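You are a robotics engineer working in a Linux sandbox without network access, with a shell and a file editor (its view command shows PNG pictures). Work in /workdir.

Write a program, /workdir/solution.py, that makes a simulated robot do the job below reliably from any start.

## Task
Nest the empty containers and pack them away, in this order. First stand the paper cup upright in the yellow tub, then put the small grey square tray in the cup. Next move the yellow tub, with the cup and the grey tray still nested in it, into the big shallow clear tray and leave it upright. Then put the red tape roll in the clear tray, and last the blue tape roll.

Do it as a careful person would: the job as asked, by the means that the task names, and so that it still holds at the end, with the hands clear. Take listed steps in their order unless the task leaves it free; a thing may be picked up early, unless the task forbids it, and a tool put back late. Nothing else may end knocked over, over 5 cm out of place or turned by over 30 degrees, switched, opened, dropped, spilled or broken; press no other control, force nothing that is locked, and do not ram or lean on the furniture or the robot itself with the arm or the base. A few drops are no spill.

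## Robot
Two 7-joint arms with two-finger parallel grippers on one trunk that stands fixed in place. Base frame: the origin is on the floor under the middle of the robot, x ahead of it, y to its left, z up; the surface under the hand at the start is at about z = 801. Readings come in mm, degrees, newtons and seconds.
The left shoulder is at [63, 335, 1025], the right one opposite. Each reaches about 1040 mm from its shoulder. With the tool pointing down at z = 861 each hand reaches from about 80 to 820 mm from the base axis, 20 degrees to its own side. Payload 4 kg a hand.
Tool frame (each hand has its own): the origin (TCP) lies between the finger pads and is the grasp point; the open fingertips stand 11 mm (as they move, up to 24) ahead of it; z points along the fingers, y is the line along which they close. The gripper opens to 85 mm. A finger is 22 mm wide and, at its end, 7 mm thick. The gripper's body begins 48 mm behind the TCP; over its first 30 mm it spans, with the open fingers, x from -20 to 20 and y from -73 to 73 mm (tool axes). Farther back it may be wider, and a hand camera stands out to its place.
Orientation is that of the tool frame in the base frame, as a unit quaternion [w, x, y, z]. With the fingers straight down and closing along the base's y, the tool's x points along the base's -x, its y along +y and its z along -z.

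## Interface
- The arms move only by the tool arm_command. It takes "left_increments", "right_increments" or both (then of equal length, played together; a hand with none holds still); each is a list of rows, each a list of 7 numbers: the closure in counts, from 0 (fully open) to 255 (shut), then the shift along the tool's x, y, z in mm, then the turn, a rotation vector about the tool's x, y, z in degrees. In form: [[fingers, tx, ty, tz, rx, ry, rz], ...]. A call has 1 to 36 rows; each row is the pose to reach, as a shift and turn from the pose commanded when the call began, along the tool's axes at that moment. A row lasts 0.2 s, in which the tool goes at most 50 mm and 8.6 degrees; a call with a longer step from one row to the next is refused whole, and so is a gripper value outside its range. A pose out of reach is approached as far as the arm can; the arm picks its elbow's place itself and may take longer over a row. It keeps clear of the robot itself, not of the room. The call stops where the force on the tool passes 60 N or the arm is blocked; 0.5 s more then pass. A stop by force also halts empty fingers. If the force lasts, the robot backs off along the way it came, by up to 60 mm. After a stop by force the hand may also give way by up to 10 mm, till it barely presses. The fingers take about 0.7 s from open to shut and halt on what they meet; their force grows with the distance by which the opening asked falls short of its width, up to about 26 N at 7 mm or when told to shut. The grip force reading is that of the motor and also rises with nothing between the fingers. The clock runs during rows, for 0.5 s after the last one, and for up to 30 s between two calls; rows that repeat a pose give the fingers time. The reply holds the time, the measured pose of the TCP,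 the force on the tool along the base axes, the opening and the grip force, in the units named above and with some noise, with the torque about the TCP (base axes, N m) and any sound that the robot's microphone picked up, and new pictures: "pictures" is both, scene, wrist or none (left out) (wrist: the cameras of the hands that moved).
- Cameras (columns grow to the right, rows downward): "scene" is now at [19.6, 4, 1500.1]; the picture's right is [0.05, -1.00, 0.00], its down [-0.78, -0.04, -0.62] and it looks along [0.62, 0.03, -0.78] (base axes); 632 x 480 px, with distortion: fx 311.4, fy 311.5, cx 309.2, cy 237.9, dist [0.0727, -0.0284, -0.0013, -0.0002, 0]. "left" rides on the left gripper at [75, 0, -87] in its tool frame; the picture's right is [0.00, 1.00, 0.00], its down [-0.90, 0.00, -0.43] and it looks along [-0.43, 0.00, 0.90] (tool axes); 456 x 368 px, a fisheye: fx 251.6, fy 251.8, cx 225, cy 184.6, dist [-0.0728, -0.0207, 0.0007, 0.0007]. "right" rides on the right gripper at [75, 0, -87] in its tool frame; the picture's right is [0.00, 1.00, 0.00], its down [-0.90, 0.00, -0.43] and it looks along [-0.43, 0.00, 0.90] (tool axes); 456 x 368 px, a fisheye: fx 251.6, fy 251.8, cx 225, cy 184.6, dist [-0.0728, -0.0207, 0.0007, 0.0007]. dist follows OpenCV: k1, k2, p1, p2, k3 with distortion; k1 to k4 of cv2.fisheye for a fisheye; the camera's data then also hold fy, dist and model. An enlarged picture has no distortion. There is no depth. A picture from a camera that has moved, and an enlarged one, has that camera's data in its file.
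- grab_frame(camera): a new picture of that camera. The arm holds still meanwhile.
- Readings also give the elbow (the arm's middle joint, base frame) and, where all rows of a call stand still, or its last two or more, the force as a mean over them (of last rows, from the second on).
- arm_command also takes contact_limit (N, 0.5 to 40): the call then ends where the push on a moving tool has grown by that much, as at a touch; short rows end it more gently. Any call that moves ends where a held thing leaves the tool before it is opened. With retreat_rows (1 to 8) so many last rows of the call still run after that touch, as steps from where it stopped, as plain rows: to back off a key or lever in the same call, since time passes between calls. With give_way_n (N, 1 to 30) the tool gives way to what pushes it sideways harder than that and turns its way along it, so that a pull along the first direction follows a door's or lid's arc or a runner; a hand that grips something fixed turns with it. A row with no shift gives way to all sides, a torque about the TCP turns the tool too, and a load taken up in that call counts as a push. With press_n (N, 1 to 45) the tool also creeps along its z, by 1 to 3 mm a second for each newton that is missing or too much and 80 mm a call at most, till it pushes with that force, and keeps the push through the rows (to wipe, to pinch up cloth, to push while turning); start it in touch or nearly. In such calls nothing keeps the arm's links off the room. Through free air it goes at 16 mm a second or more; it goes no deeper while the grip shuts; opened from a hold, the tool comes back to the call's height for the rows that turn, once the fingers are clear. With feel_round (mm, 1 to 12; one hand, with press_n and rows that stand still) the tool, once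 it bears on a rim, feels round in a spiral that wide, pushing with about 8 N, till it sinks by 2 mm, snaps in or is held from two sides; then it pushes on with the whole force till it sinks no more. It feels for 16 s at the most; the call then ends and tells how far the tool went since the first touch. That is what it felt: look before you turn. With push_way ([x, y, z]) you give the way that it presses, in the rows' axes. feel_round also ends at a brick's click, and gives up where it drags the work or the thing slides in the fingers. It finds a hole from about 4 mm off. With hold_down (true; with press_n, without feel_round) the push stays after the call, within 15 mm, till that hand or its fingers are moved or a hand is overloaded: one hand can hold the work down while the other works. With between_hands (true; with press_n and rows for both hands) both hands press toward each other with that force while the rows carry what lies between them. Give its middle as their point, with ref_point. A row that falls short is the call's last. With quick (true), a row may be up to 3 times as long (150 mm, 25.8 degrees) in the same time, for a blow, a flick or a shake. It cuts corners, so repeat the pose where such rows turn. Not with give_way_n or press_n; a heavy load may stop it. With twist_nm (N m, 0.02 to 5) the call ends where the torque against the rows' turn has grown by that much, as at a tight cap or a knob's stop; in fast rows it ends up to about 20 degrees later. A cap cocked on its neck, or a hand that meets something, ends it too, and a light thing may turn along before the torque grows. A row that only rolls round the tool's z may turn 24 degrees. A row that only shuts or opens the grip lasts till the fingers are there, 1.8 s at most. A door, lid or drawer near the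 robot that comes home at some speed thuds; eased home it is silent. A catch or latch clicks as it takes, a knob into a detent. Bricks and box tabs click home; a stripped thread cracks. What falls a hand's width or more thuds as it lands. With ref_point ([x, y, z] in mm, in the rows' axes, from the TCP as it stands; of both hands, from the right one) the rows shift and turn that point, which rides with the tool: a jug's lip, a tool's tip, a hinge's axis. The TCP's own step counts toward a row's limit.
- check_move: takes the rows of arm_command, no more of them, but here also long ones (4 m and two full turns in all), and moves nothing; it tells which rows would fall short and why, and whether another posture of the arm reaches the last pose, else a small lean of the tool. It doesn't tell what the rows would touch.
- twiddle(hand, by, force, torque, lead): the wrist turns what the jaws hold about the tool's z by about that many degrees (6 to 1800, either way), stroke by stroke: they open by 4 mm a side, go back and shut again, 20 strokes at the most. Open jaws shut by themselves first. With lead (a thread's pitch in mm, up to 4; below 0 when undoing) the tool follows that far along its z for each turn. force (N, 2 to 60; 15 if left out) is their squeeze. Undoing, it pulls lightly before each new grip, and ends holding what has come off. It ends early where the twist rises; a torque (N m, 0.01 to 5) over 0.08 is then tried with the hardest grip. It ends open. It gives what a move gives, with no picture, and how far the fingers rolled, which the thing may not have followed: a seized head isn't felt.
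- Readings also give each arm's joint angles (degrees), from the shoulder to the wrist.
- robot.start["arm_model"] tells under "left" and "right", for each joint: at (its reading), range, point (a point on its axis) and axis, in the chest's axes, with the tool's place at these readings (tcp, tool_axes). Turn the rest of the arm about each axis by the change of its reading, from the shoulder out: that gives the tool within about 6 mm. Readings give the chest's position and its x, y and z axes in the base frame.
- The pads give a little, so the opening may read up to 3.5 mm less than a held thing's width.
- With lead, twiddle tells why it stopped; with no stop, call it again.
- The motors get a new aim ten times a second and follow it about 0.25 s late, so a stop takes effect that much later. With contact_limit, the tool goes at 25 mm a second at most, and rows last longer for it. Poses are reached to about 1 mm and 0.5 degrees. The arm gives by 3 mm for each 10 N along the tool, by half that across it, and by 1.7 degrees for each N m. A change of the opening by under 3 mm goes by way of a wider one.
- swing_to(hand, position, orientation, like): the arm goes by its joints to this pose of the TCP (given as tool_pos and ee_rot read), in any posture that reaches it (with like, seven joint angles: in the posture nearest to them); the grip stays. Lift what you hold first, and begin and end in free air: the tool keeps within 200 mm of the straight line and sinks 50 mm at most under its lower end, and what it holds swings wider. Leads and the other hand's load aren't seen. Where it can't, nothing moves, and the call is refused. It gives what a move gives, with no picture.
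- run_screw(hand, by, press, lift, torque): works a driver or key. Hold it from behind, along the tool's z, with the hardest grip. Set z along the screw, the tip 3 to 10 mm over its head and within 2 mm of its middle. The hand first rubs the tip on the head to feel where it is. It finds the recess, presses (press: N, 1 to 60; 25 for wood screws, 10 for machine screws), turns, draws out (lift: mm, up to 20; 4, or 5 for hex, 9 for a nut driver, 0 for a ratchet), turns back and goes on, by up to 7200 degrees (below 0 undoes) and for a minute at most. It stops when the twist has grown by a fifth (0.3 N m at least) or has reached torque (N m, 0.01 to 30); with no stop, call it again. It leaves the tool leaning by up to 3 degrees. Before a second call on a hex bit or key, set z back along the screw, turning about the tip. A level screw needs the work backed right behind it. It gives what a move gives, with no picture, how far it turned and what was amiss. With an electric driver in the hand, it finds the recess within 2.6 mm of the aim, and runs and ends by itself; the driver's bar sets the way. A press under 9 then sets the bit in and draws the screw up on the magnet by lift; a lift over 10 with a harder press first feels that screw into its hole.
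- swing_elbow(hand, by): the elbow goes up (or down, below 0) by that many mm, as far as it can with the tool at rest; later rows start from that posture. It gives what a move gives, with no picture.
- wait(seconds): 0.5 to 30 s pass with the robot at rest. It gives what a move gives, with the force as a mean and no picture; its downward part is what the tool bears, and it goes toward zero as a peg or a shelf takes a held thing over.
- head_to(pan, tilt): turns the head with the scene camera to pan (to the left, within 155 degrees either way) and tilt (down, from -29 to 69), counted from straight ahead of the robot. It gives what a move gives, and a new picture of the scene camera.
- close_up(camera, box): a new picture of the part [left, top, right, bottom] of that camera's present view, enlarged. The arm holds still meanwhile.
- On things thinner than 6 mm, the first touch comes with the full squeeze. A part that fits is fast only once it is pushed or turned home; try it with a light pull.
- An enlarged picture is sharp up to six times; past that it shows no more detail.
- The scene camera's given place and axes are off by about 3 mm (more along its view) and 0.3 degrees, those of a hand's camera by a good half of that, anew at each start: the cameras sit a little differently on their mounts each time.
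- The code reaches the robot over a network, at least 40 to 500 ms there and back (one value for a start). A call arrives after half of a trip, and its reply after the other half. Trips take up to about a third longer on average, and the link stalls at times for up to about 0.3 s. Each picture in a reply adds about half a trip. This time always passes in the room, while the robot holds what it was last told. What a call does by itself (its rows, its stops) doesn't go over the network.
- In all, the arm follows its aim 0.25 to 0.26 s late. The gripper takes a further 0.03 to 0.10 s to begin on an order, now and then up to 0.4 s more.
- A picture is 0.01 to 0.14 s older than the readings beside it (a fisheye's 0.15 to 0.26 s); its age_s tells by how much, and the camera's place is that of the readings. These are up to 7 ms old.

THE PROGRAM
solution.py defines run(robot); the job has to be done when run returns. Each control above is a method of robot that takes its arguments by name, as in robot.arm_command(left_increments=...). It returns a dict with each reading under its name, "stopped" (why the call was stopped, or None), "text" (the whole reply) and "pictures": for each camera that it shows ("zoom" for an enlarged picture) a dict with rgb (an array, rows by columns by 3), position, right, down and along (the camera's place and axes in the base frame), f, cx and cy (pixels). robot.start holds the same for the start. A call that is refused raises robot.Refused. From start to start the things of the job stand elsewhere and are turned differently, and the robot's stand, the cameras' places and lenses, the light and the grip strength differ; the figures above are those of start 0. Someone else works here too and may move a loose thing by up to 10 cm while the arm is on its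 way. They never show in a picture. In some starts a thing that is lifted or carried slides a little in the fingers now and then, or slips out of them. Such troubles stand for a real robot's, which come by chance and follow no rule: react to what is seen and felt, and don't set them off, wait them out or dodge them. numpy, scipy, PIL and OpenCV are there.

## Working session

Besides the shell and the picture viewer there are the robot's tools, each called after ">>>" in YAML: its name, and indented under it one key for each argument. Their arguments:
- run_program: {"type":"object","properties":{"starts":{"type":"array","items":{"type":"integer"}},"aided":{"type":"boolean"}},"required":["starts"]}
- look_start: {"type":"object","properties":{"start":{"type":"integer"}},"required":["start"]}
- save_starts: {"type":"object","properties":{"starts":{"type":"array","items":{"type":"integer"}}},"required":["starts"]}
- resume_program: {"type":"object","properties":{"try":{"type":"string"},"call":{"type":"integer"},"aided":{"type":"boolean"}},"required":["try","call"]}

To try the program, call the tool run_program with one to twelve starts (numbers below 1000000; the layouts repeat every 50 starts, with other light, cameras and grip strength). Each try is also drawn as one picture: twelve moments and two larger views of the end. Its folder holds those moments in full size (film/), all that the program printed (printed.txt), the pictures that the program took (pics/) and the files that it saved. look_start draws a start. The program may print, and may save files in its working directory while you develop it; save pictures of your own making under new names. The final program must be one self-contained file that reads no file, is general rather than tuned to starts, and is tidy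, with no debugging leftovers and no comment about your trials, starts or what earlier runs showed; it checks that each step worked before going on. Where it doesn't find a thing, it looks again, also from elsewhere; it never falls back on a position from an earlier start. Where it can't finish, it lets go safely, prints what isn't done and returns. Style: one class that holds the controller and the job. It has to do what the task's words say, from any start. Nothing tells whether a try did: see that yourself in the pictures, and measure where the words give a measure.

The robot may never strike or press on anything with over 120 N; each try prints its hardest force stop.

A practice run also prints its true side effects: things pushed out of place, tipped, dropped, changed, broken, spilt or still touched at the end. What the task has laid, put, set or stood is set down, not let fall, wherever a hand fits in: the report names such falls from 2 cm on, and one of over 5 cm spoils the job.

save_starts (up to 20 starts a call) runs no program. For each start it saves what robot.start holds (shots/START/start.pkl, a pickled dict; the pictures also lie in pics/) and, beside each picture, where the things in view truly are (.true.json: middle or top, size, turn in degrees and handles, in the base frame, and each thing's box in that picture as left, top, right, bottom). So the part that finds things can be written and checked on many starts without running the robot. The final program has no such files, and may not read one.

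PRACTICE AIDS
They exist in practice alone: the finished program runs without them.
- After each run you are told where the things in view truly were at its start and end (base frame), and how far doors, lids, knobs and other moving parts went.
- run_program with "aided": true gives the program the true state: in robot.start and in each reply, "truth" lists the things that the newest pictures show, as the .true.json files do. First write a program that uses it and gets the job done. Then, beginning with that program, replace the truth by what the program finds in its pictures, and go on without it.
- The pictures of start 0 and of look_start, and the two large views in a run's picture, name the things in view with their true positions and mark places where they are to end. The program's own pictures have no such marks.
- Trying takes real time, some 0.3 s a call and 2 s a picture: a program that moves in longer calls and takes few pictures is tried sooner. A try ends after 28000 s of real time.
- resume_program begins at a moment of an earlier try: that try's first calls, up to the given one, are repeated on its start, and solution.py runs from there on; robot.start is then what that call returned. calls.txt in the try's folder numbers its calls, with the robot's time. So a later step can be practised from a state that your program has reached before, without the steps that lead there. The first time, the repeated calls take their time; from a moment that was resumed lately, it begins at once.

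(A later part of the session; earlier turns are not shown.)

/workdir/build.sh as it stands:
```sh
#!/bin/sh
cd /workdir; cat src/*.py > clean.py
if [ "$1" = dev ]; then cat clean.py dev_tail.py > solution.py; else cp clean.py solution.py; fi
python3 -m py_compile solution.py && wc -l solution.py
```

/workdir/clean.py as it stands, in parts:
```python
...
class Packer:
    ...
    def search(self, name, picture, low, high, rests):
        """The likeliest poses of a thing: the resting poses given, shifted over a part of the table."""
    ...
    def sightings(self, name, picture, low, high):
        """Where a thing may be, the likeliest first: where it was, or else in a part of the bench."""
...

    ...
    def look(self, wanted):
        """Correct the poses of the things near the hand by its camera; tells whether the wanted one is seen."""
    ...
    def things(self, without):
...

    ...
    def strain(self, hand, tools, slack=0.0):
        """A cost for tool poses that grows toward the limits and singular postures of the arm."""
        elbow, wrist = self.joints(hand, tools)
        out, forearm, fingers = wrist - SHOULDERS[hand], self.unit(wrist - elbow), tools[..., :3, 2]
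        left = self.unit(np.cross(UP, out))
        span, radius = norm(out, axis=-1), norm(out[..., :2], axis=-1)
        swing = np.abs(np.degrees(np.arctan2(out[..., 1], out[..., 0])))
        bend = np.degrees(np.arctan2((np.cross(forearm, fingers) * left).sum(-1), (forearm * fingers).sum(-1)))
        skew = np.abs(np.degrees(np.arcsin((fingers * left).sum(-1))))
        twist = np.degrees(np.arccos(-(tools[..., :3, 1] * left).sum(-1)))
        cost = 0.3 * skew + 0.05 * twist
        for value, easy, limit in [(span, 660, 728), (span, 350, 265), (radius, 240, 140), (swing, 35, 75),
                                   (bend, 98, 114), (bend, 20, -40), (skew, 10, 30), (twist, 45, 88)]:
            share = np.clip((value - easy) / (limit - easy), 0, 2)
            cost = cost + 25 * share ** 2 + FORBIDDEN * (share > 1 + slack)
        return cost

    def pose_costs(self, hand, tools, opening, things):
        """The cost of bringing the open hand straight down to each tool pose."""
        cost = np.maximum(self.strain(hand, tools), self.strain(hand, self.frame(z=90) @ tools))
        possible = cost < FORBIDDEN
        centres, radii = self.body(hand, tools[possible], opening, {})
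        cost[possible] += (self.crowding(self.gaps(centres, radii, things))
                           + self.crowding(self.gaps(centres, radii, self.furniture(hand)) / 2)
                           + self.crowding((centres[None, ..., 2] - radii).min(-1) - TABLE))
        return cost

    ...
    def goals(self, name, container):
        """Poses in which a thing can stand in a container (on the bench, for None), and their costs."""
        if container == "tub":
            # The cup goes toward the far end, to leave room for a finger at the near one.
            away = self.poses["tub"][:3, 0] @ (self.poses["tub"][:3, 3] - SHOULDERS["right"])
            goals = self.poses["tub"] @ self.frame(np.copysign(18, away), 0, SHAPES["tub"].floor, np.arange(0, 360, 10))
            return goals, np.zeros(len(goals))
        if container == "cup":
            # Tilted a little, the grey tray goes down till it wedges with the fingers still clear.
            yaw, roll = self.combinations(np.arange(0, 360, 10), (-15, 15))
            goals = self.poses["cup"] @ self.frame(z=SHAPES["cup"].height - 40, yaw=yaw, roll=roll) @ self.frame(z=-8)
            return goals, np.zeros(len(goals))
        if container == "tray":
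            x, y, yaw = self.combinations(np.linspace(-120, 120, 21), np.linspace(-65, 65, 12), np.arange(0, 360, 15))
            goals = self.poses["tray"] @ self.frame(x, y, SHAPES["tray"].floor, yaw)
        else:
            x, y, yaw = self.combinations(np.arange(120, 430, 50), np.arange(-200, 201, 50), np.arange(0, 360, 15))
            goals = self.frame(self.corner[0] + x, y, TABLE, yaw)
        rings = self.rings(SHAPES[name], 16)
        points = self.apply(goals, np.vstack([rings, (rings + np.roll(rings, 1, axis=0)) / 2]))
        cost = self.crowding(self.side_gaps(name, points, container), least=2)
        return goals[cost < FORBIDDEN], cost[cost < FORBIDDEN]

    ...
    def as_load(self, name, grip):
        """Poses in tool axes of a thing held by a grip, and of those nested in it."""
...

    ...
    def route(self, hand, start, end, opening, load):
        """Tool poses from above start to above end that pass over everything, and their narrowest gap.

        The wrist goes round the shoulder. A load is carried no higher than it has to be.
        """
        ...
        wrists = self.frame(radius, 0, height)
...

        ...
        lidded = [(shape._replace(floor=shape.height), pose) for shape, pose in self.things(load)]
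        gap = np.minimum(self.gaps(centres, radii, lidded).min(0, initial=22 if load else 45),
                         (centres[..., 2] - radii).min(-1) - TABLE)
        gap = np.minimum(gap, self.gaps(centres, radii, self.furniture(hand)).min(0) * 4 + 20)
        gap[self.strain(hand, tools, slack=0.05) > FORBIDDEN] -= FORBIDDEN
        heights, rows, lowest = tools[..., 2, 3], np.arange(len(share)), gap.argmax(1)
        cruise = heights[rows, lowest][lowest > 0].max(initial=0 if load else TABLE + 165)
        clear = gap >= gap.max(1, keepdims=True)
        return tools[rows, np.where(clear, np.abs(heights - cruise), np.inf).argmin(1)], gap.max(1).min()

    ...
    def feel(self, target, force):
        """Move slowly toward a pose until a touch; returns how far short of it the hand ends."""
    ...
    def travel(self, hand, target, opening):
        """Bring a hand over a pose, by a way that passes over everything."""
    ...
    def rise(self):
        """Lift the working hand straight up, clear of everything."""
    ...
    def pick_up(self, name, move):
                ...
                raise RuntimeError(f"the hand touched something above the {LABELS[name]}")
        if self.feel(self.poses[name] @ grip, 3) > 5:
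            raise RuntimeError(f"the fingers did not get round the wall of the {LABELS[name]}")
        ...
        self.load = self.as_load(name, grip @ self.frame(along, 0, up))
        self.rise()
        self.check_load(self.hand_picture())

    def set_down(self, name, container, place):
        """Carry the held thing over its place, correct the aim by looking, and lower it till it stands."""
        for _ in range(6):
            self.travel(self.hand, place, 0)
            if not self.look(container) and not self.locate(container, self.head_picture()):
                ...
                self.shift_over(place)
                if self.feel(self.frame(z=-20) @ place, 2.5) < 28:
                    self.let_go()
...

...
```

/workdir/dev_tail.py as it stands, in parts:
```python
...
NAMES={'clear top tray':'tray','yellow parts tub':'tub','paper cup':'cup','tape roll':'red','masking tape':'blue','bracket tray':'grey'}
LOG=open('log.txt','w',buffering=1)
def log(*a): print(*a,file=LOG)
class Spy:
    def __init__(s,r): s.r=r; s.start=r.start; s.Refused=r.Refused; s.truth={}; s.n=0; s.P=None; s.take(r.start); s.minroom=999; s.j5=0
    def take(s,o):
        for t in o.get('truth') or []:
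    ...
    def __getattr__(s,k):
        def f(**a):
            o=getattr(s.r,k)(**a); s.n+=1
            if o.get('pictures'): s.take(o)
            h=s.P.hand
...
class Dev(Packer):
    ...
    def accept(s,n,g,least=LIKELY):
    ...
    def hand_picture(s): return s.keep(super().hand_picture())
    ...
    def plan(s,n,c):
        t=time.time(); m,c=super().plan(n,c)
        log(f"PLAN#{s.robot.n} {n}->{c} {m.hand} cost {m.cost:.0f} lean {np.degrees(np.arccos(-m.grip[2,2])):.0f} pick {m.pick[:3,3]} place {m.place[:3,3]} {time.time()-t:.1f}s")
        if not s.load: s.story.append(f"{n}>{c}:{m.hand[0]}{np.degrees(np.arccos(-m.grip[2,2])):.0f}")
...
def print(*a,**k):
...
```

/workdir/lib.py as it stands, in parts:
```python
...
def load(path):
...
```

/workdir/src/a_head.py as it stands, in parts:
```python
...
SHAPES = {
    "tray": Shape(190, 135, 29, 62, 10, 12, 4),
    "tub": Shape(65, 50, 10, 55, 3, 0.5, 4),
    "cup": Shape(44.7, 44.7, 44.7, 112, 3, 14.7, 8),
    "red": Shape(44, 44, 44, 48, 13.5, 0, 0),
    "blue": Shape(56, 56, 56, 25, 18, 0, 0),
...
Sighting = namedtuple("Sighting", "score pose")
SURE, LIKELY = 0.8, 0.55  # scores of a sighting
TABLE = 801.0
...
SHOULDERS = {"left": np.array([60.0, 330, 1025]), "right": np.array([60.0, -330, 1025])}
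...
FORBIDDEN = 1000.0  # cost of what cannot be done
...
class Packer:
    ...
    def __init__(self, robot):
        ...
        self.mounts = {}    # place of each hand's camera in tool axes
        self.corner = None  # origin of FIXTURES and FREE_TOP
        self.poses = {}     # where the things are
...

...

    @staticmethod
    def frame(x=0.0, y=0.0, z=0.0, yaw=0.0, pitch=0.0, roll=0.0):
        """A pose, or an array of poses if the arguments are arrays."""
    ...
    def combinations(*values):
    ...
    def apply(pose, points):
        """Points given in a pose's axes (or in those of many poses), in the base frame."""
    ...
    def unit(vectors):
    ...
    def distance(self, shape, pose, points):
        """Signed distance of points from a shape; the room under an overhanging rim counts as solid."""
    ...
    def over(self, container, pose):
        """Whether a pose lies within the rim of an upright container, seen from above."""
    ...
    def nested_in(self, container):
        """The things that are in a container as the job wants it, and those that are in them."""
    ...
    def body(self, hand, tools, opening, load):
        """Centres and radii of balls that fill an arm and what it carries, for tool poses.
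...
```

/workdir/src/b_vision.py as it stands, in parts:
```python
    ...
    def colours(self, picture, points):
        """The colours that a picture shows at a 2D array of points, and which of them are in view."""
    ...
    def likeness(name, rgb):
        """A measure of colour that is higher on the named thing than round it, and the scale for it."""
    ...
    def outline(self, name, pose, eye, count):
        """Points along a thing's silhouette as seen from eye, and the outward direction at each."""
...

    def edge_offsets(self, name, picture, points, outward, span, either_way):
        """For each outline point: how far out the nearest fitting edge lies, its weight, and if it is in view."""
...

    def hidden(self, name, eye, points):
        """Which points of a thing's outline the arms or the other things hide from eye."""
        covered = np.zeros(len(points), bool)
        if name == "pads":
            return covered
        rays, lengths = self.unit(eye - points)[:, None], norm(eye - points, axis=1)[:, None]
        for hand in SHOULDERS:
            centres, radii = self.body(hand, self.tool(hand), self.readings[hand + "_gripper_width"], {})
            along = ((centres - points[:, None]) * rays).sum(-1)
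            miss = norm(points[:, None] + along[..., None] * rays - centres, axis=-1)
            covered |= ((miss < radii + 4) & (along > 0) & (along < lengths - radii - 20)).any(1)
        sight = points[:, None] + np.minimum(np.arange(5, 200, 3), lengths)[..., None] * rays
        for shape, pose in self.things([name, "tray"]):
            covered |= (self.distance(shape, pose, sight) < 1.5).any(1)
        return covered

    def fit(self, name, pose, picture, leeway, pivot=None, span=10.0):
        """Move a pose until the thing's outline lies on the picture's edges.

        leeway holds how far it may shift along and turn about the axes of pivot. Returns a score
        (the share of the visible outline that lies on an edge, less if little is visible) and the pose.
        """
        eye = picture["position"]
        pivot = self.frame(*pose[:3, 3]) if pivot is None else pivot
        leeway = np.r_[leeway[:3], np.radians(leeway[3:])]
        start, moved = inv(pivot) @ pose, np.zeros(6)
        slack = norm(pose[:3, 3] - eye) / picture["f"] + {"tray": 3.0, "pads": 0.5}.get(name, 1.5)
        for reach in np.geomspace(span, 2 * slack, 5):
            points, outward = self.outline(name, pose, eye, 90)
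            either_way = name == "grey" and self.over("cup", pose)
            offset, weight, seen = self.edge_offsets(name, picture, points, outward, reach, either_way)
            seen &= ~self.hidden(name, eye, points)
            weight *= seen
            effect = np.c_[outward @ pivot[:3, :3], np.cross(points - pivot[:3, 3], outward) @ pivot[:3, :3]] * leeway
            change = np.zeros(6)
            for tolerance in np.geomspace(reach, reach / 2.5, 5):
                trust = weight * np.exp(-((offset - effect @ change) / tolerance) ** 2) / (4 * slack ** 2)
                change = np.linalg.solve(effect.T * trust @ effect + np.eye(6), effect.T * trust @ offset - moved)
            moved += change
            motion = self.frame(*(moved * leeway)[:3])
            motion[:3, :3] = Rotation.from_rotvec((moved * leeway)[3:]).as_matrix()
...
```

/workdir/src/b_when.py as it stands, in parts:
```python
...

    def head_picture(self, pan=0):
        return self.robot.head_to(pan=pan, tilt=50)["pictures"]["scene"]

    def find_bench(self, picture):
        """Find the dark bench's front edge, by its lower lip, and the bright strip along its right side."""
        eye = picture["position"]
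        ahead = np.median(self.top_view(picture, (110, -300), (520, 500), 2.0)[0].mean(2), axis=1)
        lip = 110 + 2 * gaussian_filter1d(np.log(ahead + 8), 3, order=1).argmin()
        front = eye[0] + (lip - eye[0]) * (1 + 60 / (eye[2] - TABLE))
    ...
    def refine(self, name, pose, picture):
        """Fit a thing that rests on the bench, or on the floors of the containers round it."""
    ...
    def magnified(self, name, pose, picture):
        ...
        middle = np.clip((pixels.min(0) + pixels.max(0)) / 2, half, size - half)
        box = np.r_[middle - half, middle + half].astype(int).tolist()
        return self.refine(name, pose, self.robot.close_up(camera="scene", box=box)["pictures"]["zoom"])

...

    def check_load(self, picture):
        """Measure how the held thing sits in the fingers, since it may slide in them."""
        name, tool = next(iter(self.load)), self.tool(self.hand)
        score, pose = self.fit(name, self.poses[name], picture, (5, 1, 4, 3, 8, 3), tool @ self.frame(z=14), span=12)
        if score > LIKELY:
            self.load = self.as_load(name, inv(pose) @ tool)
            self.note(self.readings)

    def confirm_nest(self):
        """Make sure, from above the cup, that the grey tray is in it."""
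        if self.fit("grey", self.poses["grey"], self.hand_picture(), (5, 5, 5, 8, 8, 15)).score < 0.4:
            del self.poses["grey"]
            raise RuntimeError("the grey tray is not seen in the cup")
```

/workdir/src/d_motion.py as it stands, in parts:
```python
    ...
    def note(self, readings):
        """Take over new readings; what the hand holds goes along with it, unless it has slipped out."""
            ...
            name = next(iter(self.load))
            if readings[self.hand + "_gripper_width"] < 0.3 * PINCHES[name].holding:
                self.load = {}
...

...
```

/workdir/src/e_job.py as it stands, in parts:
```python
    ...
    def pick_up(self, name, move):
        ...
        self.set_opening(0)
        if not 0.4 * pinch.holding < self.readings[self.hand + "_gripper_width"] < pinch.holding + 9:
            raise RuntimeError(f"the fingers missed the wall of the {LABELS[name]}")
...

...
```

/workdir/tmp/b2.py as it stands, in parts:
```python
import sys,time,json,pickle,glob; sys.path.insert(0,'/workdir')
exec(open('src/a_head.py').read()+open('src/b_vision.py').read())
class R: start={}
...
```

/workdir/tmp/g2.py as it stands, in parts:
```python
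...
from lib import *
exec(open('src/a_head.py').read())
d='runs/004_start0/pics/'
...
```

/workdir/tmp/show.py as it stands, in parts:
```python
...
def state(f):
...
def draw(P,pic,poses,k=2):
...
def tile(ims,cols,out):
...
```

View /workdir/tmp/show.png

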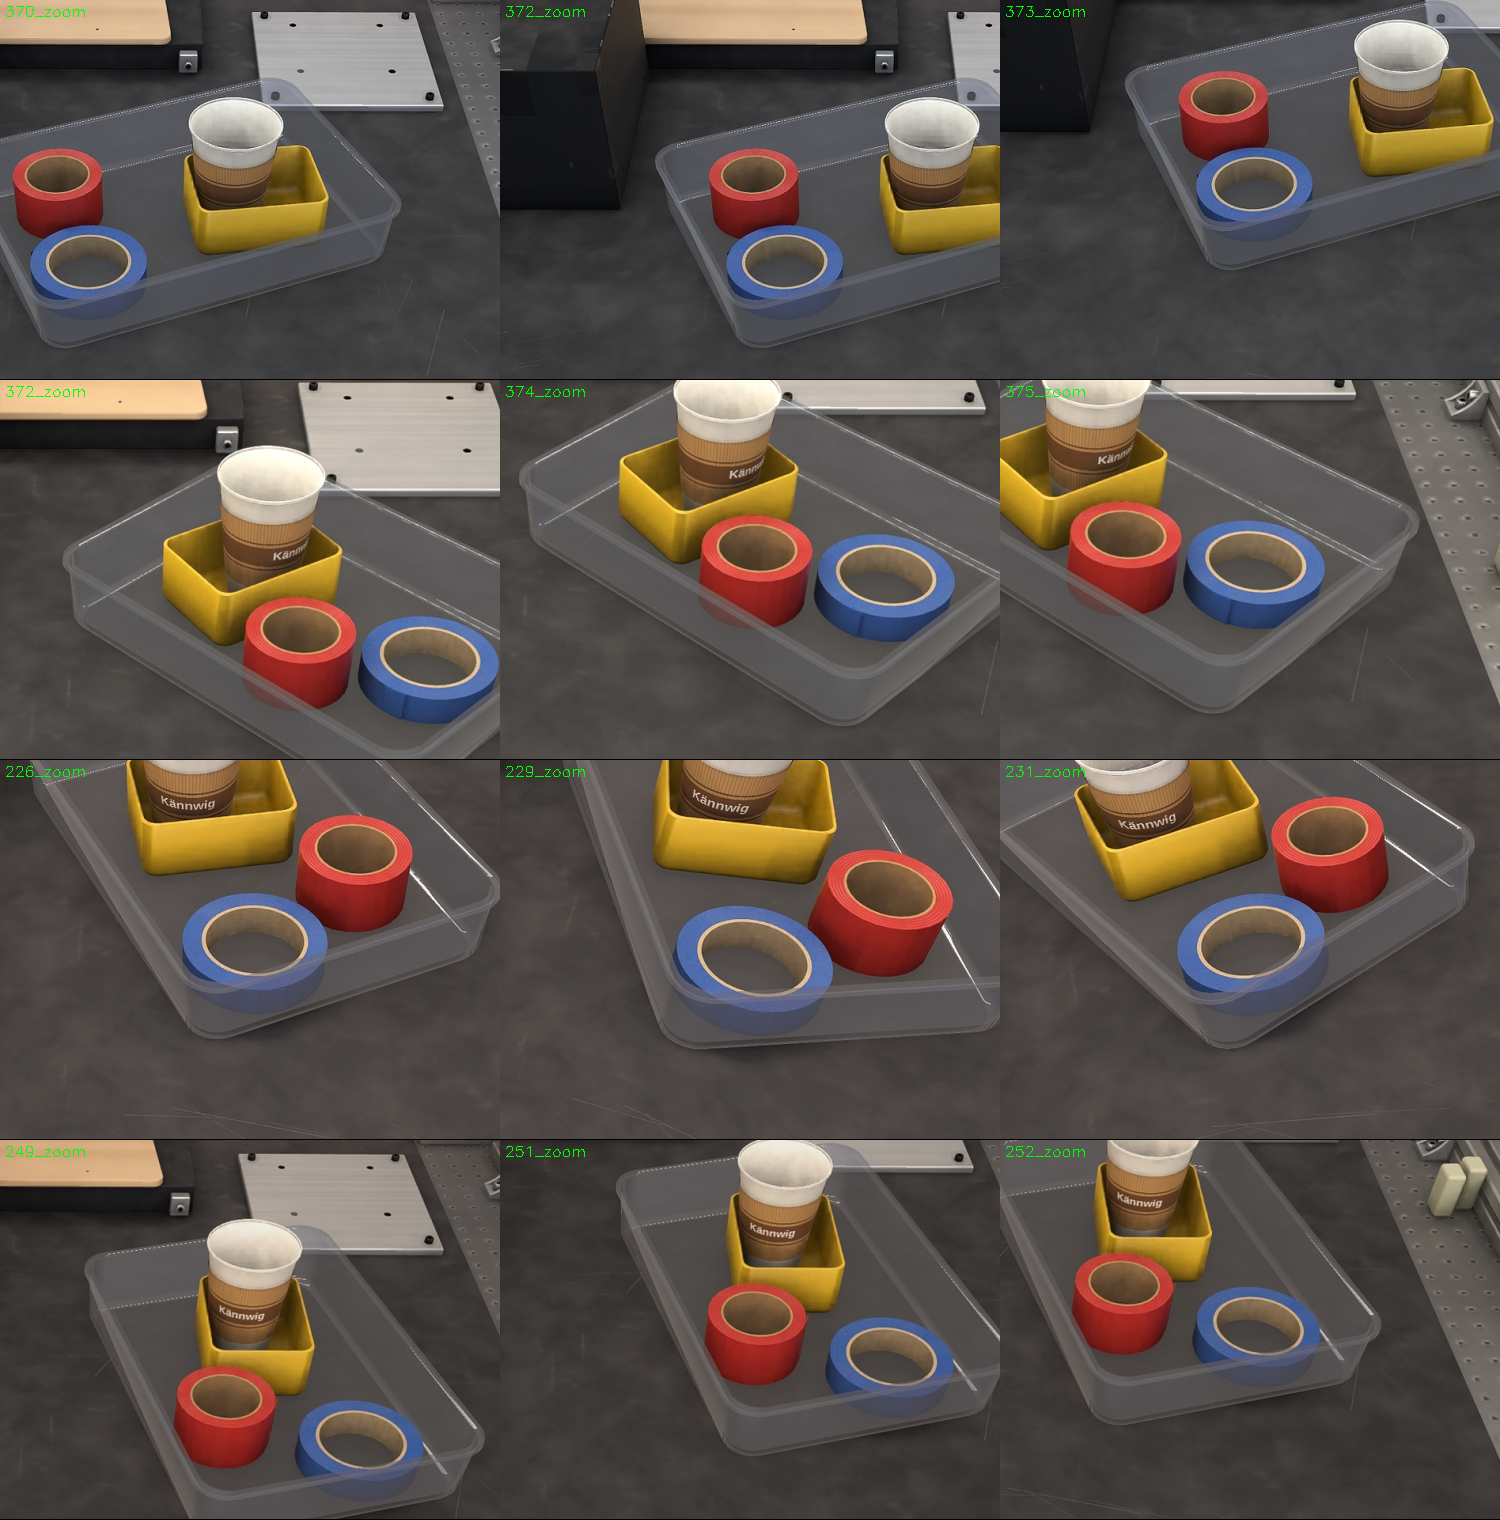

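```bash
cd /workdir; python3 - <<'EOF'
import re
p='src/b_vision.py'; s=open(p).read()
a=s.index("    def edge_offsets("); 
s=s[:a]+'''    def hidden(self, name, eye, points):
        """Which points of a thing's outline the arms or the other things hide from eye."""
        covered = np.zeros(len(points), bool)
        if name == "pads":
            return covered
        rays, lengths = self.unit(eye - points)[:, None], norm(eye - points, axis=1)[:, None]
        for hand in SHOULDERS:
            centres, radii = self.body(hand, self.tool(hand), self.width(hand), {})
            along = ((centres - points[:, None]) * rays).sum(-1)
            miss = norm(points[:, None] + along[..., None] * rays - centres, axis=-1)
            covered |= ((miss < radii + 4) & (along > 0) & (along < lengths - radii - 20)).any(1)
        sight = points[:, None] + np.minimum(np.arange(5, 200, 3), lengths)[..., None] * rays
        for shape, pose in self.things([name]):
            covered |= (self.distance(shape, pose, sight) < 1.5).any(1)
        return covered

    def edges(self, name, pose, picture, span):
        """Points of a thing's outline and, for each: the outward direction, how far out the nearest
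        fitting edge in the picture lies, the weight of that edge, and whether the point can be seen.
        """
        eye = picture["position"]
        points, outward = self.outline(name, pose, eye, 90)
        blur = max(np.median(norm(points - eye, axis=1)) / picture["f"], span / 10, 0.5)
        offsets = np.arange(-span - 3 * blur, span + 3 * blur, blur / 2)
        rgb, in_view = self.colours(picture, points[:, None] + offsets[:, None] * outward[:, None])
        value, level = self.likeness(name, rgb)
        fall = -6 * gaussian_filter1d(value, 2, axis=1, order=1, mode="nearest")
        if name == "grey" and self.over("cup", pose):
            fall = np.abs(fall)  # it is lighter than the bench, but darker than most of the cup
        before, here, after = fall[:, :-2], fall[:, 1:-1], fall[:, 2:]
        contrast = here / level[:, 1:-1]
        merit = np.tanh(contrast / 0.25) * np.exp(-(offsets[1:-1] / span) ** 2) * (here > before) * (here >= after)
        pick = np.arange(len(points)), merit.argmax(1)
        before, here, after = before[pick], here[pick], after[pick]
        part = np.clip((after - before) / np.maximum(4 * here - 2 * before - 2 * after, 1e-6), -1, 1)
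        seen = in_view.all(1) & ~self.hidden(name, eye, points)
        weight = np.clip(contrast[pick] / 0.08 - 0.5, 0, 1) * seen * (merit[pick] > 0)
        return points, outward, offsets[1:-1][pick[1]] + part * blur / 2, weight, seen

    def fit(self, name, pose, picture, leeway, pivot=None, span=10.0, riders=()):
        """Move a pose until the outlines of the thing and of its riders lie on the picture's edges.

        leeway holds how far it may shift along and turn about the axes of pivot. The score is the
        share of the visible outline that lies on an edge, and less if little is visible.
        """
        pivot = self.frame(*pose[:3, 3]) if pivot is None else pivot
        leeway = np.r_[leeway[:3], np.radians(leeway[3:])]
        start, moved = inv(pivot) @ pose, np.zeros(6)
        parts = {name: np.eye(4), **{rider: inv(self.poses[name]) @ self.poses[rider] for rider in riders}}
        slack = norm(pose[:3, 3] - picture["position"]) / picture["f"] + {"tray": 3.0, "pads": 0.5}.get(name, 1.5)
        for reach in np.geomspace(span, 2 * slack, 5):
            found = [self.edges(part, pose @ place, picture, reach) for part, place in parts.items()]
            points, outward, offset, weight, seen = map(np.concatenate, zip(*found))
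            effect = np.c_[outward @ pivot[:3, :3], np.cross(points - pivot[:3, 3], outward) @ pivot[:3, :3]] * leeway
            change = np.zeros(6)
            for tolerance in np.geomspace(reach, reach / 2.5, 5):
                trust = weight * np.exp(-((offset - effect @ change) / tolerance) ** 2) / (4 * slack ** 2)
                change = np.linalg.solve(effect.T * trust @ effect + np.eye(6), effect.T * trust @ offset - moved)
            moved += change
            motion = self.frame(*(moved * leeway)[:3])
            motion[:3, :3] = Rotation.from_rotvec((moved * leeway)[3:]).as_matrix()
            pose = pivot @ motion @ start
        agree = weight * np.exp(-((offset - effect @ change) / slack) ** 4)
        return Sighting(agree.sum() / max(seen.sum(), len(seen) / 3), pose)
'''
open(p,'w').write(s)

p='src/a_head.py'; s=open(p).read()
s=s.replace('''    @staticmethod
    def hand_balls(opening):''','''    def width(self, hand):
        return self.readings[hand + "_gripper_width"]

    @staticmethod
    def hand_balls(opening):''')
s=s.replace('''        self.corner = None  # origin''','''        self.head_error = np.zeros(3)  # what the hands' cameras found amiss in the head camera's place
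        self.corner = None  # origin''')
open(p,'w').write(s)

p='src/b_when.py'; s=open(p).read()
s=s.replace('''    def head_picture(self, pan=0):
        return self.robot.head_to(pan=pan, tilt=50)["pictures"]["scene"]
''','''    def head_picture(self, pan=0):
        picture = self.robot.head_to(pan=pan, tilt=50)["pictures"]["scene"]
        return dict(picture, position=picture["position"] - self.head_error)

    def head_close_up(self, box):
        picture = self.robot.close_up(camera="scene", box=box)["pictures"]["zoom"]
        return dict(picture, position=picture["position"] - self.head_error)
''')
s=s.replace('''        box = np.r_[middle - half, middle + half].astype(int).tolist()
        return self.refine(name, pose, self.robot.close_up(camera="scene", box=box)["pictures"]["zoom"])''','''        return self.refine(name, pose, self.head_close_up(np.r_[middle - half, middle + half].astype(int).tolist()))''')
a=s.index("    def check_load("); b=s.index("    def confirm_nest(")
s=s[:a]+'''    def check_load(self, picture):
        """Measure how the held thing sits in the fingers, since it may slide down or turn in them."""
        name, tool = next(iter(self.load)), self.tool(self.hand)
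        riders = [part for part in self.load if part == "cup" != name]
        best = Sighting(LIKELY, self.poses[name])
        for slide in (0, 8, 16):
            sighting = self.fit(name, self.frame(z=-slide) @ self.poses[name], picture, (5, 1, 5, 3, 8, 3),
                                tool @ self.frame(z=14), 12, riders)
            if sighting.score > best.score + 0.03:
                best = sighting
        self.load = self.as_load(name, inv(best.pose) @ tool)
        self.note(self.readings)

'''+s[b:]
open(p,'w').write(s)
for p in ('src/d_motion.py','src/e_job.py'):
    s=open(p).read()
    s=s.replace('self.readings[self.hand + "_gripper_width"]','self.width(self.hand)').replace('readings[self.hand + "_gripper_width"]','self.width(self.hand)')
    open(p,'w').write(s)
EOF
./build.sh dev; cd tmp; cat > t3.py <<'EOF'
from show import *
import glob
np.set_printoptions(precision=1,suppress=True,linewidth=200)
R={}
for f in sorted(glob.glob('/workdir/runs/'+(sys.argv[1] if len(sys.argv)>1 else '00[89]')+'*/st*.pkl')):
    P,d=state(f)
    if P.hand and P.load and d['picture'].get('model')=='fisheye':
        n=next(iter(P.load)); t=d['truth'][n]
        def err():
            T=P.poses[n]; return P.apply(T,np.array([[0,0,C.SHAPES[n].height/2+.5]]))[0]-t['centre'],np.degrees(np.arccos(min(T[2,2],1)))
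        e0,t0=err(); P.check_load(d['picture']); e1,t1=err()
        R.setdefault(n,[]).append((np.linalg.norm(e0),np.linalg.norm(e1),abs(t1-t['tilt'])))
        if n!='grey' and (np.linalg.norm(e0)>4 or np.linalg.norm(e1)>2.5): print(f[14:],n,e0,round(t0),'->',e1,round(t1),t['tilt'])
for n,r in R.items(): r=np.array(r); print(n,len(r),r.mean(0),r.max(0))
EOF
python3 t3.py
```

```text
996 solution.py
008_start50/st097.pkl tub [ 0.1  2.1 17.5] 0 -> [-1.6 -0.6  4.1] 5 3
008_start50/st103.pkl tub [-2.1 -0.7  7.5] 10 -> [-3.5 -0.8  5.7] 6 2
008_start50/st108.pkl tub [-3.7 -1.   6.3] 0 -> [-4.9 -1.   4.6] 7 11
008_start50/st113.pkl tub [-3.7 -1.3  6.2] 0 -> [-0.6 -0.3 -0.5] 10 11
008_start50/st118.pkl tub [-4.  -1.   5.7] 0 -> [-5.  -1.3  4.2] 8 11
008_start50/st123.pkl tub [-2.1 -0.2  8.9] 0 -> [-5.4 -0.8  5.2] 3 6
008_start50/st128.pkl tub [-3.6 -1.2  6.4] 0 -> [-4.2 -1.2  4.4] 6 9
008_start50/st134.pkl tub [-1.5 -1.4  7.7] 0 -> [-1.2 -0.8  2.6] 4 4
008_start50/st139.pkl tub [-2.3 -1.6  5.6] 0 -> [-1.2 -0.8  2.5] 5 5
008_start50/st144.pkl tub [-1.3 -1.3  5.1] 0 -> [-0.6 -0.4  2.6] 5 5
008_start50/st149.pkl tub [-2.1 -1.1  4.8] 0 -> [-0.7 -0.2  2.2] 5 5
008_start50/st154.pkl tub [-2.2 -1.3  4.4] 0 -> [-0.8 -0.2  2.1] 4 5
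008_start50/st159.pkl tub [-1.6 -1.1  5.4] 0 -> [-1.4 -0.5  2.6] 3 4
009_start52/st035.pkl cup [0.3 0.4 1.2] 1 -> [-1.9  1.7  2.2] 2 2
009_start53/st056.pkl cup [ 0.2 -0.   0.6] 1 -> [-0.9  2.9  0.6] 4 2
009_start53/st195.pkl red [-0.3  0.5 -0.2] 0 -> [-0.2  0.8  2.4] 1 1
009_start53/st200.pkl red [-0.1  1.   2.2] 1 -> [-0.4  1.   2.5] 1 1
009_start56/st028.pkl cup [ 0.5 -0.6 -0.1] 0 -> [-3.2  4.  -4. ] 6 1
009_start56/st142.pkl tub [2.  0.2 6.6] 0 -> [-0.4  0.1  0.4] 6 6
009_start56/st249.pkl tub [0.9 0.3 4.9] 0 -> [-0.5 -0.5  1.3] 4 4
009_start57/st149.pkl red [ 1.  -0.2  1.8] 1 -> [0.4 0.  2.6] 1 1
009_start58/st172.pkl red [-0.9 -1.6 -0.9] 0 -> [ 0.5 -0.5  2.5] 1 1
009_start58/st176.pkl red [ 0.  -0.2  2.8] 1 -> [-0.1 -0.1  3.1] 1 1
cup 19 [1.3 1.6 0.9] [2.5 6.5 5.2]
grey 105 [3.3 6.5 2.4] [ 9.1 24.3  7.7]
tub 44 [3.1 1.8 0.9] [17.6  7.6  3.7]
red 11 [1.8 2.1 1.4] [2.8 3.1 5.1]
blue 14 [1.1 0.6 0.8] [2.1 1.  2.6]
```

```bash
cd /workdir/tmp; cat > t4.py <<'EOF'
from show import *
np.set_printoptions(precision=1,suppress=True,linewidth=200)
ims=[]
for f in sys.argv[1:]:
    P,d=state('/workdir/runs/'+f+'.pkl'); n=next(iter(P.load)); t=d['truth'][n]
    fit=P.fit
    def spy(*a,**k):
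        r=fit(*a,**k); T=r.pose; print(f,round(r.score,2),P.apply(T,np.array([[0,0,C.SHAPES[n].height/2+.5]]))[0]-t['centre'],np.degrees(np.arccos(min(T[2,2],1))).round(),t['tilt']); return r
    P.fit=spy; P.check_load(d['picture'])
    ims.append(draw(P,d['picture'],[(k,P.poses[k]) for k in P.load],1.7))
tile(ims,2,'/workdir/tmp/show.png')
EOF
python3 t4.py 009_start56/st028 008_start50/st097 009_start58/st176 009_start53/st085
```

```text
009_start56/st028 0.88 [ 1.  -0.3 -0.1] 1.0 1
009_start56/st028 0.89 [ 1.4  0.5 -1.4] 2.0 1
009_start56/st028 0.96 [-3.2  4.  -4. ] 6.0 1
008_start50/st097 0.77 [-1.6 -0.6  4.1] 5.0 3
008_start50/st097 0.77 [-0.6  0.   2.5] 4.0 3
008_start50/st097 0.72 [-0.1  0.7  1.4] 2.0 3
009_start58/st176 1.0 [-0.1 -0.1  3.1] 1.0 1
009_start58/st176 1.0 [0.1 0.5 1.5] 3.0 1
009_start58/st176 0.92 [ 0.7  1.6 -1. ] 4.0 1
009_start53/st085 0.99 [-0.8  0.7  1.6] 1.0 1
009_start53/st085 0.97 [-1.3  0.1 -1.7] 2.0 1
009_start53/st085 0.85 [ -4.9   1.2 -19.7] 3.0 1
```

View /workdir/tmp/show.png

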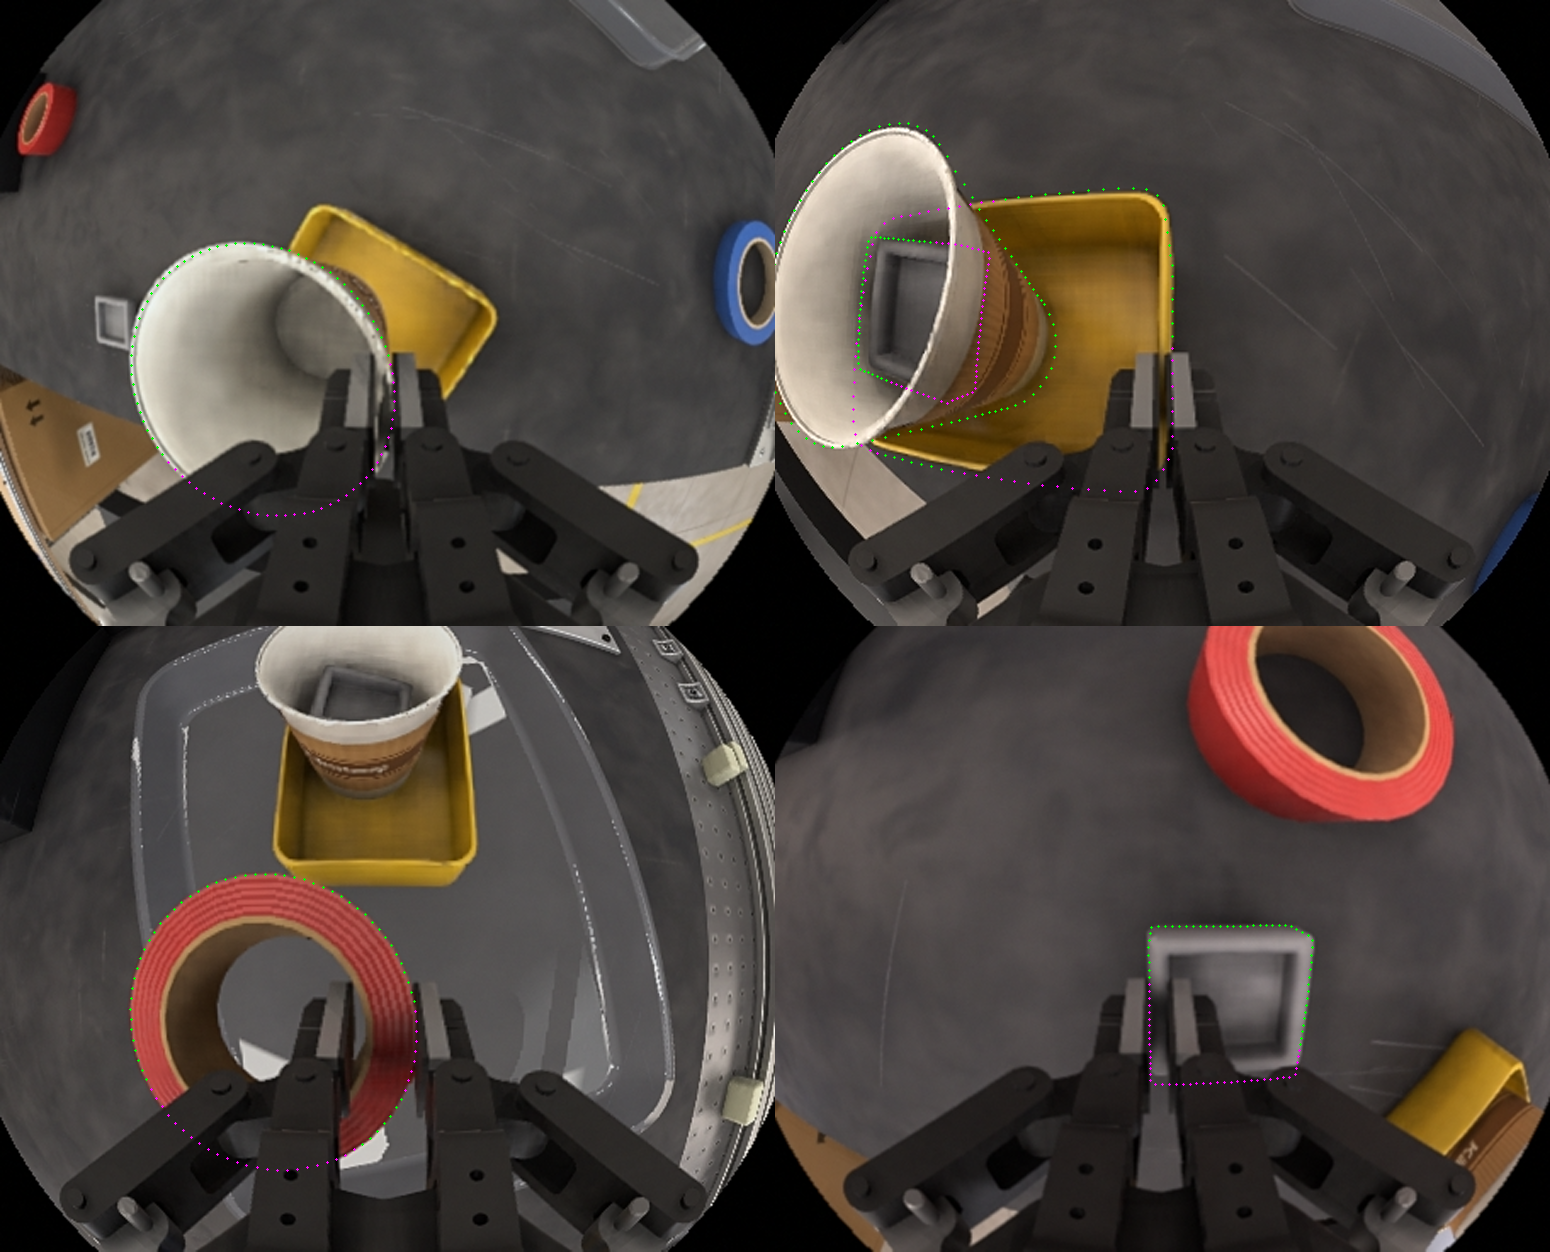

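```bash
cd /workdir/tmp; cat > t5.py <<'EOF'
from show import *
import glob,copy
np.set_printoptions(precision=1,suppress=True,linewidth=200)
cases=[]
for f in sorted(glob.glob('/workdir/runs/00[89]*/st*.pkl')):
    P,d=state(f)
    if P.hand and P.load and d['picture'].get('model')=='fisheye' and 'grey'!=next(iter(P.load)): cases.append((f,P,d))
for lee,span,rep in [((5,1,5,3,8,3),12,1),((3,1,12,4,8,2),12,1),((3,1,12,4,8,2),16,1),((3,1,20,4,10,2),16,1),((2,1,20,4,10,2),14,1),((3,1,12,4,8,2),12,2),((2,1,12,3,6,2),14,1)]:
    R={}; sp=[]
    for f,P,d in cases:
        n=next(iter(P.load)); t=d['truth'][n]; tool=P.tool(P.hand)
        pivot=P.frame(*P.apply(tool,np.array([[0,0,14.]]))[0],yaw=np.degrees(np.arctan2(-tool[0,1],tool[1,1])))
        T=P.poses[n]
        for _ in range(rep): s,T=P.fit(n,T,d['picture'],lee,pivot,span,['cup'] if n=='tub' else [])
        e=P.apply(T,np.array([[0,0,C.SHAPES[n].height/2+.5]]))[0]-t['centre']; tl=np.degrees(np.arccos(min(T[2,2],1)))
        R.setdefault(n,[]).append((np.linalg.norm(e),abs(tl-t['tilt']),-s))
        if f[-12:-4] in('50/st097','56/st142','56/st249','50/st285'): sp.append((e,round(tl),t['tilt']))
    print(lee,span,rep,{n:(np.mean(r,0)[:2],np.max(r,0)) for n,r in R.items()},'\n    ',sp)
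EOF
python3 t5.py | sed 's/array//g'
```

```text
(5, 1, 5, 3, 8, 3) 12 1 {'cup': (([1.2, 0.6]), ([ 3.2,  1.7, -0.9])), 'tub': (([2., 1.]), ([ 7.9,  3.9, -0.7])), 'red': (([2.1, 1.4]), ([ 3.1,  5.1, -0.9])), 'blue': (([0.6, 0.8]), ([ 1. ,  2.6, -1. ]))} 
     [(([-1.6, -0.7,  4.1]), 6, 3), (([-0.4, -0.6,  0.6]), 4, 6), (([-0.4,  0.1,  0.4]), 6, 6), (([-0.5, -0.5,  1.3]), 4, 4)]
(3, 1, 12, 4, 8, 2) 12 1 {'cup': (([1.4, 0.7]), ([ 3.6,  1.9, -0.9])), 'tub': (([1.5, 0.8]), ([ 4.9,  2.9, -0.7])), 'red': (([2.2, 1.5]), ([ 3.2,  4.8, -0.9])), 'blue': (([0.6, 0.8]), ([ 1. ,  2.5, -1. ]))} 
     [(([-0.4,  0.3,  2.3]), 4, 3), (([-0.4, -0.6,  0.5]), 4, 6), (([ 0.1, -0.2, -0.2]), 5, 6), (([-0.1, -0.6,  0.8]), 4, 4)]
(3, 1, 12, 4, 8, 2) 16 1 {'cup': (([1.7, 1.1]), ([ 4.3,  3.3, -0.9])), 'tub': (([1.5, 0.8]), ([ 4.9,  2.9, -0.7])), 'red': (([2.2, 1.5]), ([ 3.2,  4.8, -0.9])), 'blue': (([0.6, 0.8]), ([ 1. ,  2.5, -1. ]))} 
     [(([-0.4,  0.3,  2.3]), 4, 3), (([-0.4, -0.6,  0.5]), 4, 6), (([ 0.1, -0.2, -0.2]), 5, 6), (([-0.1, -0.5,  0.8]), 4, 4)]
(3, 1, 20, 4, 10, 2) 16 1 {'cup': (([1.7, 1.1]), ([ 3.4,  3.6, -0.9])), 'tub': (([1.4, 0.7]), ([ 4.2,  2.4, -0.7])), 'red': (([2.3, 1.5]), ([ 3.4,  4.9, -0.9])), 'blue': (([0.6, 0.7]), ([ 1.,  2., -1.]))} 
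     [(([-0.3,  0.4,  2.1]), 4, 3), (([-0.5, -0.6,  0.4]), 4, 6), (([ 0.1, -0.2, -0.3]), 5, 6), (([-0. , -0.6,  0.8]), 4, 4)]
(2, 1, 20, 4, 10, 2) 14 1 {'cup': (([1.6, 0.9]), ([ 3.7,  2.4, -0.9])), 'tub': (([1.3, 0.7]), ([ 3.6,  2.1, -0.7])), 'red': (([2.2, 1.4]), ([ 3.5,  4.7, -0.9])), 'blue': (([0.7, 0.7]), ([ 1.,  2., -1.]))} 
     [(([-0.2,  0.6,  2.1]), 4, 3), (([-0.5, -0.6,  0.4]), 4, 6), (([ 0.1, -0.2, -0.2]), 6, 6), (([-0.1, -0.6,  0.8]), 4, 4)]
(3, 1, 12, 4, 8, 2) 12 2 {'cup': (([1.5, 0.8]), ([ 4.2,  2.6, -0.9])), 'tub': (([1.4, 0.8]), ([ 4.5,  2.3, -0.7])), 'red': (([2.5, 1.6]), ([ 3.2,  5. , -1. ])), 'blue': (([0.6, 0.7]), ([ 1.1,  1.5, -1. ]))} 
     [(([-0.5,  0.4,  2.3]), 5, 3), (([-0.4, -0.5,  0.3]), 5, 6), (([ 0. , -0.2, -0.2]), 6, 6), (([-0. , -0.6,  0.8]), 4, 4)]
(2, 1, 12, 3, 6, 2) 14 1 {'cup': (([1.4, 0.7]), ([ 3.4,  1.8, -0.9])), 'tub': (([1.5, 0.8]), ([ 5.1,  3.3, -0.7])), 'red': (([2.2, 1.4]), ([ 3.4,  4.8, -0.9])), 'blue': (([0.7, 0.9]), ([ 1.1,  3.4, -1. ]))} 
     [(([-0.3,  0.6,  2.1]), 4, 3), (([-0.5, -0.6,  0.5]), 4, 6), (([ 0.2, -0.2, -0.3]), 5, 6), (([-0.1, -0.5,  0.8]), 4, 4)]
```

```bash
cd /workdir; cat > tmp/ed.py <<'EOF'
import glob
def rep(old,new):
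    hits=[p for p in sorted(glob.glob('/workdir/src/*.py'))+['/workdir/dev_tail.py'] if old in open(p).read()]
    assert len(hits)==1 and open(hits[0]).read().count(old)==1,(hits,old)
    s=open(hits[0]).read(); open(hits[0],'w').write(s.replace(old,new))
def method(name,new):
    import re
    for p in sorted(glob.glob('/workdir/src/*.py')):
        s=open(p).read(); m=re.search(r'(    @staticmethod\n)?    def %s\(.*?\n(?=\n    def |\n    @|\n    # ---|\n\ndef |\Z)'%name,s,re.S)
        if m: open(p,'w').write(s[:m.start()]+new+s[m.end():]); return
    raise KeyError(name)
EOF
cd tmp; python3 - <<'EOF'
from ed import *
method('check_load','''    def check_load(self, picture):
        """Measure how the held thing sits in the fingers, since it may slide down or turn in them."""
        name, tips = next(iter(self.load)), self.tool(self.hand) @ self.frame(z=14)
        if name == "grey":
            return  # too small to tell, and the cup's wall guides it
        pivot = self.frame(*tips[:3, 3], np.degrees(np.arctan2(-tips[0, 1], tips[1, 1])))
        riders = self.load.keys() & {"cup"} - {name}
        score, pose = self.fit(name, self.poses[name], picture, (2, 1, 18, 4, 8, 2), pivot, 14, riders)
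        if score > LIKELY:
            self.load = self.as_load(name, inv(pose) @ self.tool(self.hand))
            self.note(self.readings)
''')
method('look','''    def look(self, wanted=None):
        """Correct the poses of the things near the hand by its camera; tells whether the wanted one is seen."""
        picture, seen = self.hand_picture(), {None}
        if self.load:
            self.check_load(picture)
        for name in [name for name in self.poses if name not in self.load and name not in self.nested_in("cup")]:
            middle = self.poses[name][:2, 3]
            if name == wanted or norm(middle - self.tool(self.hand)[:2, 3]) < 150 + SHAPES[name].b:
                if name == "tray":  # too large to be searched for from so near
                    sighting = self.refine(name, self.poses[name], picture)
                else:
                    sighting = self.sightings(name, picture, middle - 120, middle + 120)[0]
                if self.accept(name, sighting, LIKELY if name == wanted else 0.7):
                    seen.add(name)
        return wanted in seen
''')
rep('''            yaw, roll = self.combinations(np.arange(0, 360, 10), (-15, 15))
            goals = self.poses["cup"] @ self.frame(z=SHAPES["cup"].height - 40, yaw=yaw, roll=roll) @ self.frame(z=-8)
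            return goals, np.zeros(len(goals))''','''            depth, yaw, roll = self.combinations((42, 37, 32, 25), np.arange(0, 360, 15), (-15, 15))
            middles = self.frame(z=SHAPES["cup"].height - depth, yaw=yaw, roll=roll)
            return self.poses["cup"] @ middles @ self.frame(z=-SHAPES["grey"].height / 2), 6.0 * (42 - depth)''')
rep('''cost = cost + 25 * share ** 2 + FORBIDDEN''','''cost = cost + 25 * share ** 2 + 30 * share ** 12 + FORBIDDEN''')
rep('''        cost = np.maximum(self.strain(hand, tools), self.strain(hand, self.frame(z=90) @ tools))''','''        slack = 0.04 if self.load else 0.0  # what was planned from afar has to allow for a correction
        cost = np.maximum(self.strain(hand, tools, slack), self.strain(hand, self.frame(z=90) @ tools, slack))''')
rep('initial=22 if load else 45','initial=25 if load else 45')
rep('slack=0.05) > FORBIDDEN','slack=0.07) > FORBIDDEN')
rep('''        cruise = heights[rows, lowest][lowest > 0].max(initial=0 if load else TABLE + 165)
''','''        apart = norm(path[:, None, :2, 3] - path[:, :2, 3], axis=-1)
        ramps = np.where(lowest > 0, heights[rows, lowest], 0) - 0.7 * apart
        cruise = ramps.max(1, keepdims=True, initial=0 if load else TABLE + 165)
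''')
rep('''        self.rise()
        self.check_load(self.hand_picture())''','''        self.rise()
        self.look()''')
rep('''        if self.feel(self.poses[name] @ grip, 3) > 5:''','''        self.head_error += np.clip((planned[name] - self.poses[name])[:3, 3], -5, 5) * (0.7, 0.7, 0)
        if self.feel(self.poses[name] @ grip, 3) > 5:''')
rep('''        for _ in range(6):
            self.travel(self.hand, place, 0)''','''        for attempt in range(6):
            self.travel(self.hand, place, 0)''')
rep('2.5) < 28:','2.5) < 28 + 3 * attempt:')
rep('''        def f(**a):
''','''        def f(**a):
            if k=='arm_command': s.inject(a)
''')
rep('''    def take(s,o):''','''    def inject(s,a):
        P=s.P
        if not(P.load and FAULTS and FAULTS[0][0]==next(iter(P.load))): return
        n,left=FAULTS[0]; rows=a[P.hand+'_increments']; T=P.tool(P.hand); goal=P.goal
        for i,r in enumerate(rows):
            p=P.apply(T,np.array([r[1:4]]))[0]
            if norm(p[:2]-goal[:2,3])<left:
                FAULTS.pop(0); c=int(255-3*(P.width(P.hand)+5)); log('INJECT',n,p); P.story.append('DROP')
                a[P.hand+'_increments']=rows[:i+1]; s.r.arm_command(**a); s.r.arm_command(**{P.hand+'_increments':[[c,0,0,0,0,0,0]]*3}); s.n+=2
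                a[P.hand+'_increments']=[[255,0,0,0,0,0,0]]*2; return
    def take(s,o):''')
rep('''LOG=open(''','''import os,json
START=int(os.getcwd().split('start')[-1].split('_')[0])
try: FAULTS=json.load(open('/workdir/tmp/faults.json')).get(str(START),[])
except Exception as e: FAULTS=[]
LOG=open(''')
rep('''m,c=super().plan(n,c)
''','''m,c=super().plan(n,c); s.goal=m.place
''')
EOF
cd ..; ./build.sh dev; cd tmp; python3 - <<'EOF'
import pickle
print(pickle.load(open('/workdir/runs/009_start58/st176.pkl','rb'))['truth'])
EOF
for r in 44 44.5 45; do sed "s/^R={}/R={}; C.SHAPES['red']=C.Shape($r,$r,$r,48,13.5,0,0)/" t3.py > t3b.py; python3 t3b.py | grep '^red'; done
echo '{"157":[["blue",15]],"158":[["cup",15],["red",60]]}' > faults.json
```

```text
1017 solution.py
{'cup': {'name': 'paper cup', 'centre': [992.0, -196.0, 866.0], 'size': [90.0, 88.0, 112.0], 'yaw': -105.0, 'tilt': 0, 'foot_top_z': [809.0, 922.0]}, 'grey': {'name': 'bracket tray', 'centre': [991.0, -196.0, 873.0], 'size': [46.0, 50.0, 16.0], 'yaw': 173.0, 'tilt': 16, 'foot_top_z': [856.0, 889.0]}, 'tub': {'name': 'yellow parts tub', 'centre': [971.0, -204.0, 833.0], 'size': [130.0, 100.0, 55.0], 'yaw': 180.0, 'tilt': 0, 'foot_top_z': [805.0, 860.0]}, 'red': {'name': 'tape roll', 'centre': [839.0, -172.0, 916.0], 'size': [90.0, 86.0, 48.0], 'yaw': -19.0, 'tilt': 1, 'foot_top_z': [892.0, 941.0]}, 'tray': {'name': 'clear top tray', 'centre': [915.0, -209.0, 832.0], 'size': [370.0, 260.0, 62.0], 'yaw': -165.0, 'tilt': 0, 'foot_top_z': [801.0, 863.0]}, 'blue': {'name': 'masking tape', 'centre': [466.0, -417.0, 814.0], 'size': [112.0, 112.0, 25.0], 'yaw': 9.0, 'tilt': 0, 'foot_top_z': [801.0, 826.0]}}
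red 11 [1.8 2.2 1.4] [2.8 3.4 4.7]
red 11 [1.8 1.4 1.4] [2.8 2.4 4.1]
red 11 [1.8 1.1 1.2] [2.8 1.7 3.3]
```

```bash
cd /workdir; sed -i 's/"red": Shape(44, 44, 44, 48, 13.5, 0, 0)/"red": Shape(45, 45, 45, 48, 14, 0, 0)/' src/a_head.py
python3 - <<'EOF'
s=open('dev_tail.py').read()
s=s.replace('''try: FAULTS=json.load(open('/workdir/tmp/faults.json')).get(str(START),[])
except Exception as e: FAULTS=[]''','''FAULTS=FAULT_TABLE.get(str(START),[])''')
open('dev_tail.py','w').write(s)
EOF
cat > build.sh <<'EOF'
#!/bin/sh
cd /workdir; cat src/*.py > clean.py
if [ "$1" = dev ]; then (cat clean.py; printf 'FAULT_TABLE='; cat tmp/faults.json dev_tail.py) > solution.py; else cp clean.py solution.py; fi
python3 -m py_compile solution.py && wc -l solution.py
EOF
./build.sh dev
```

```text
1017 solution.py
```

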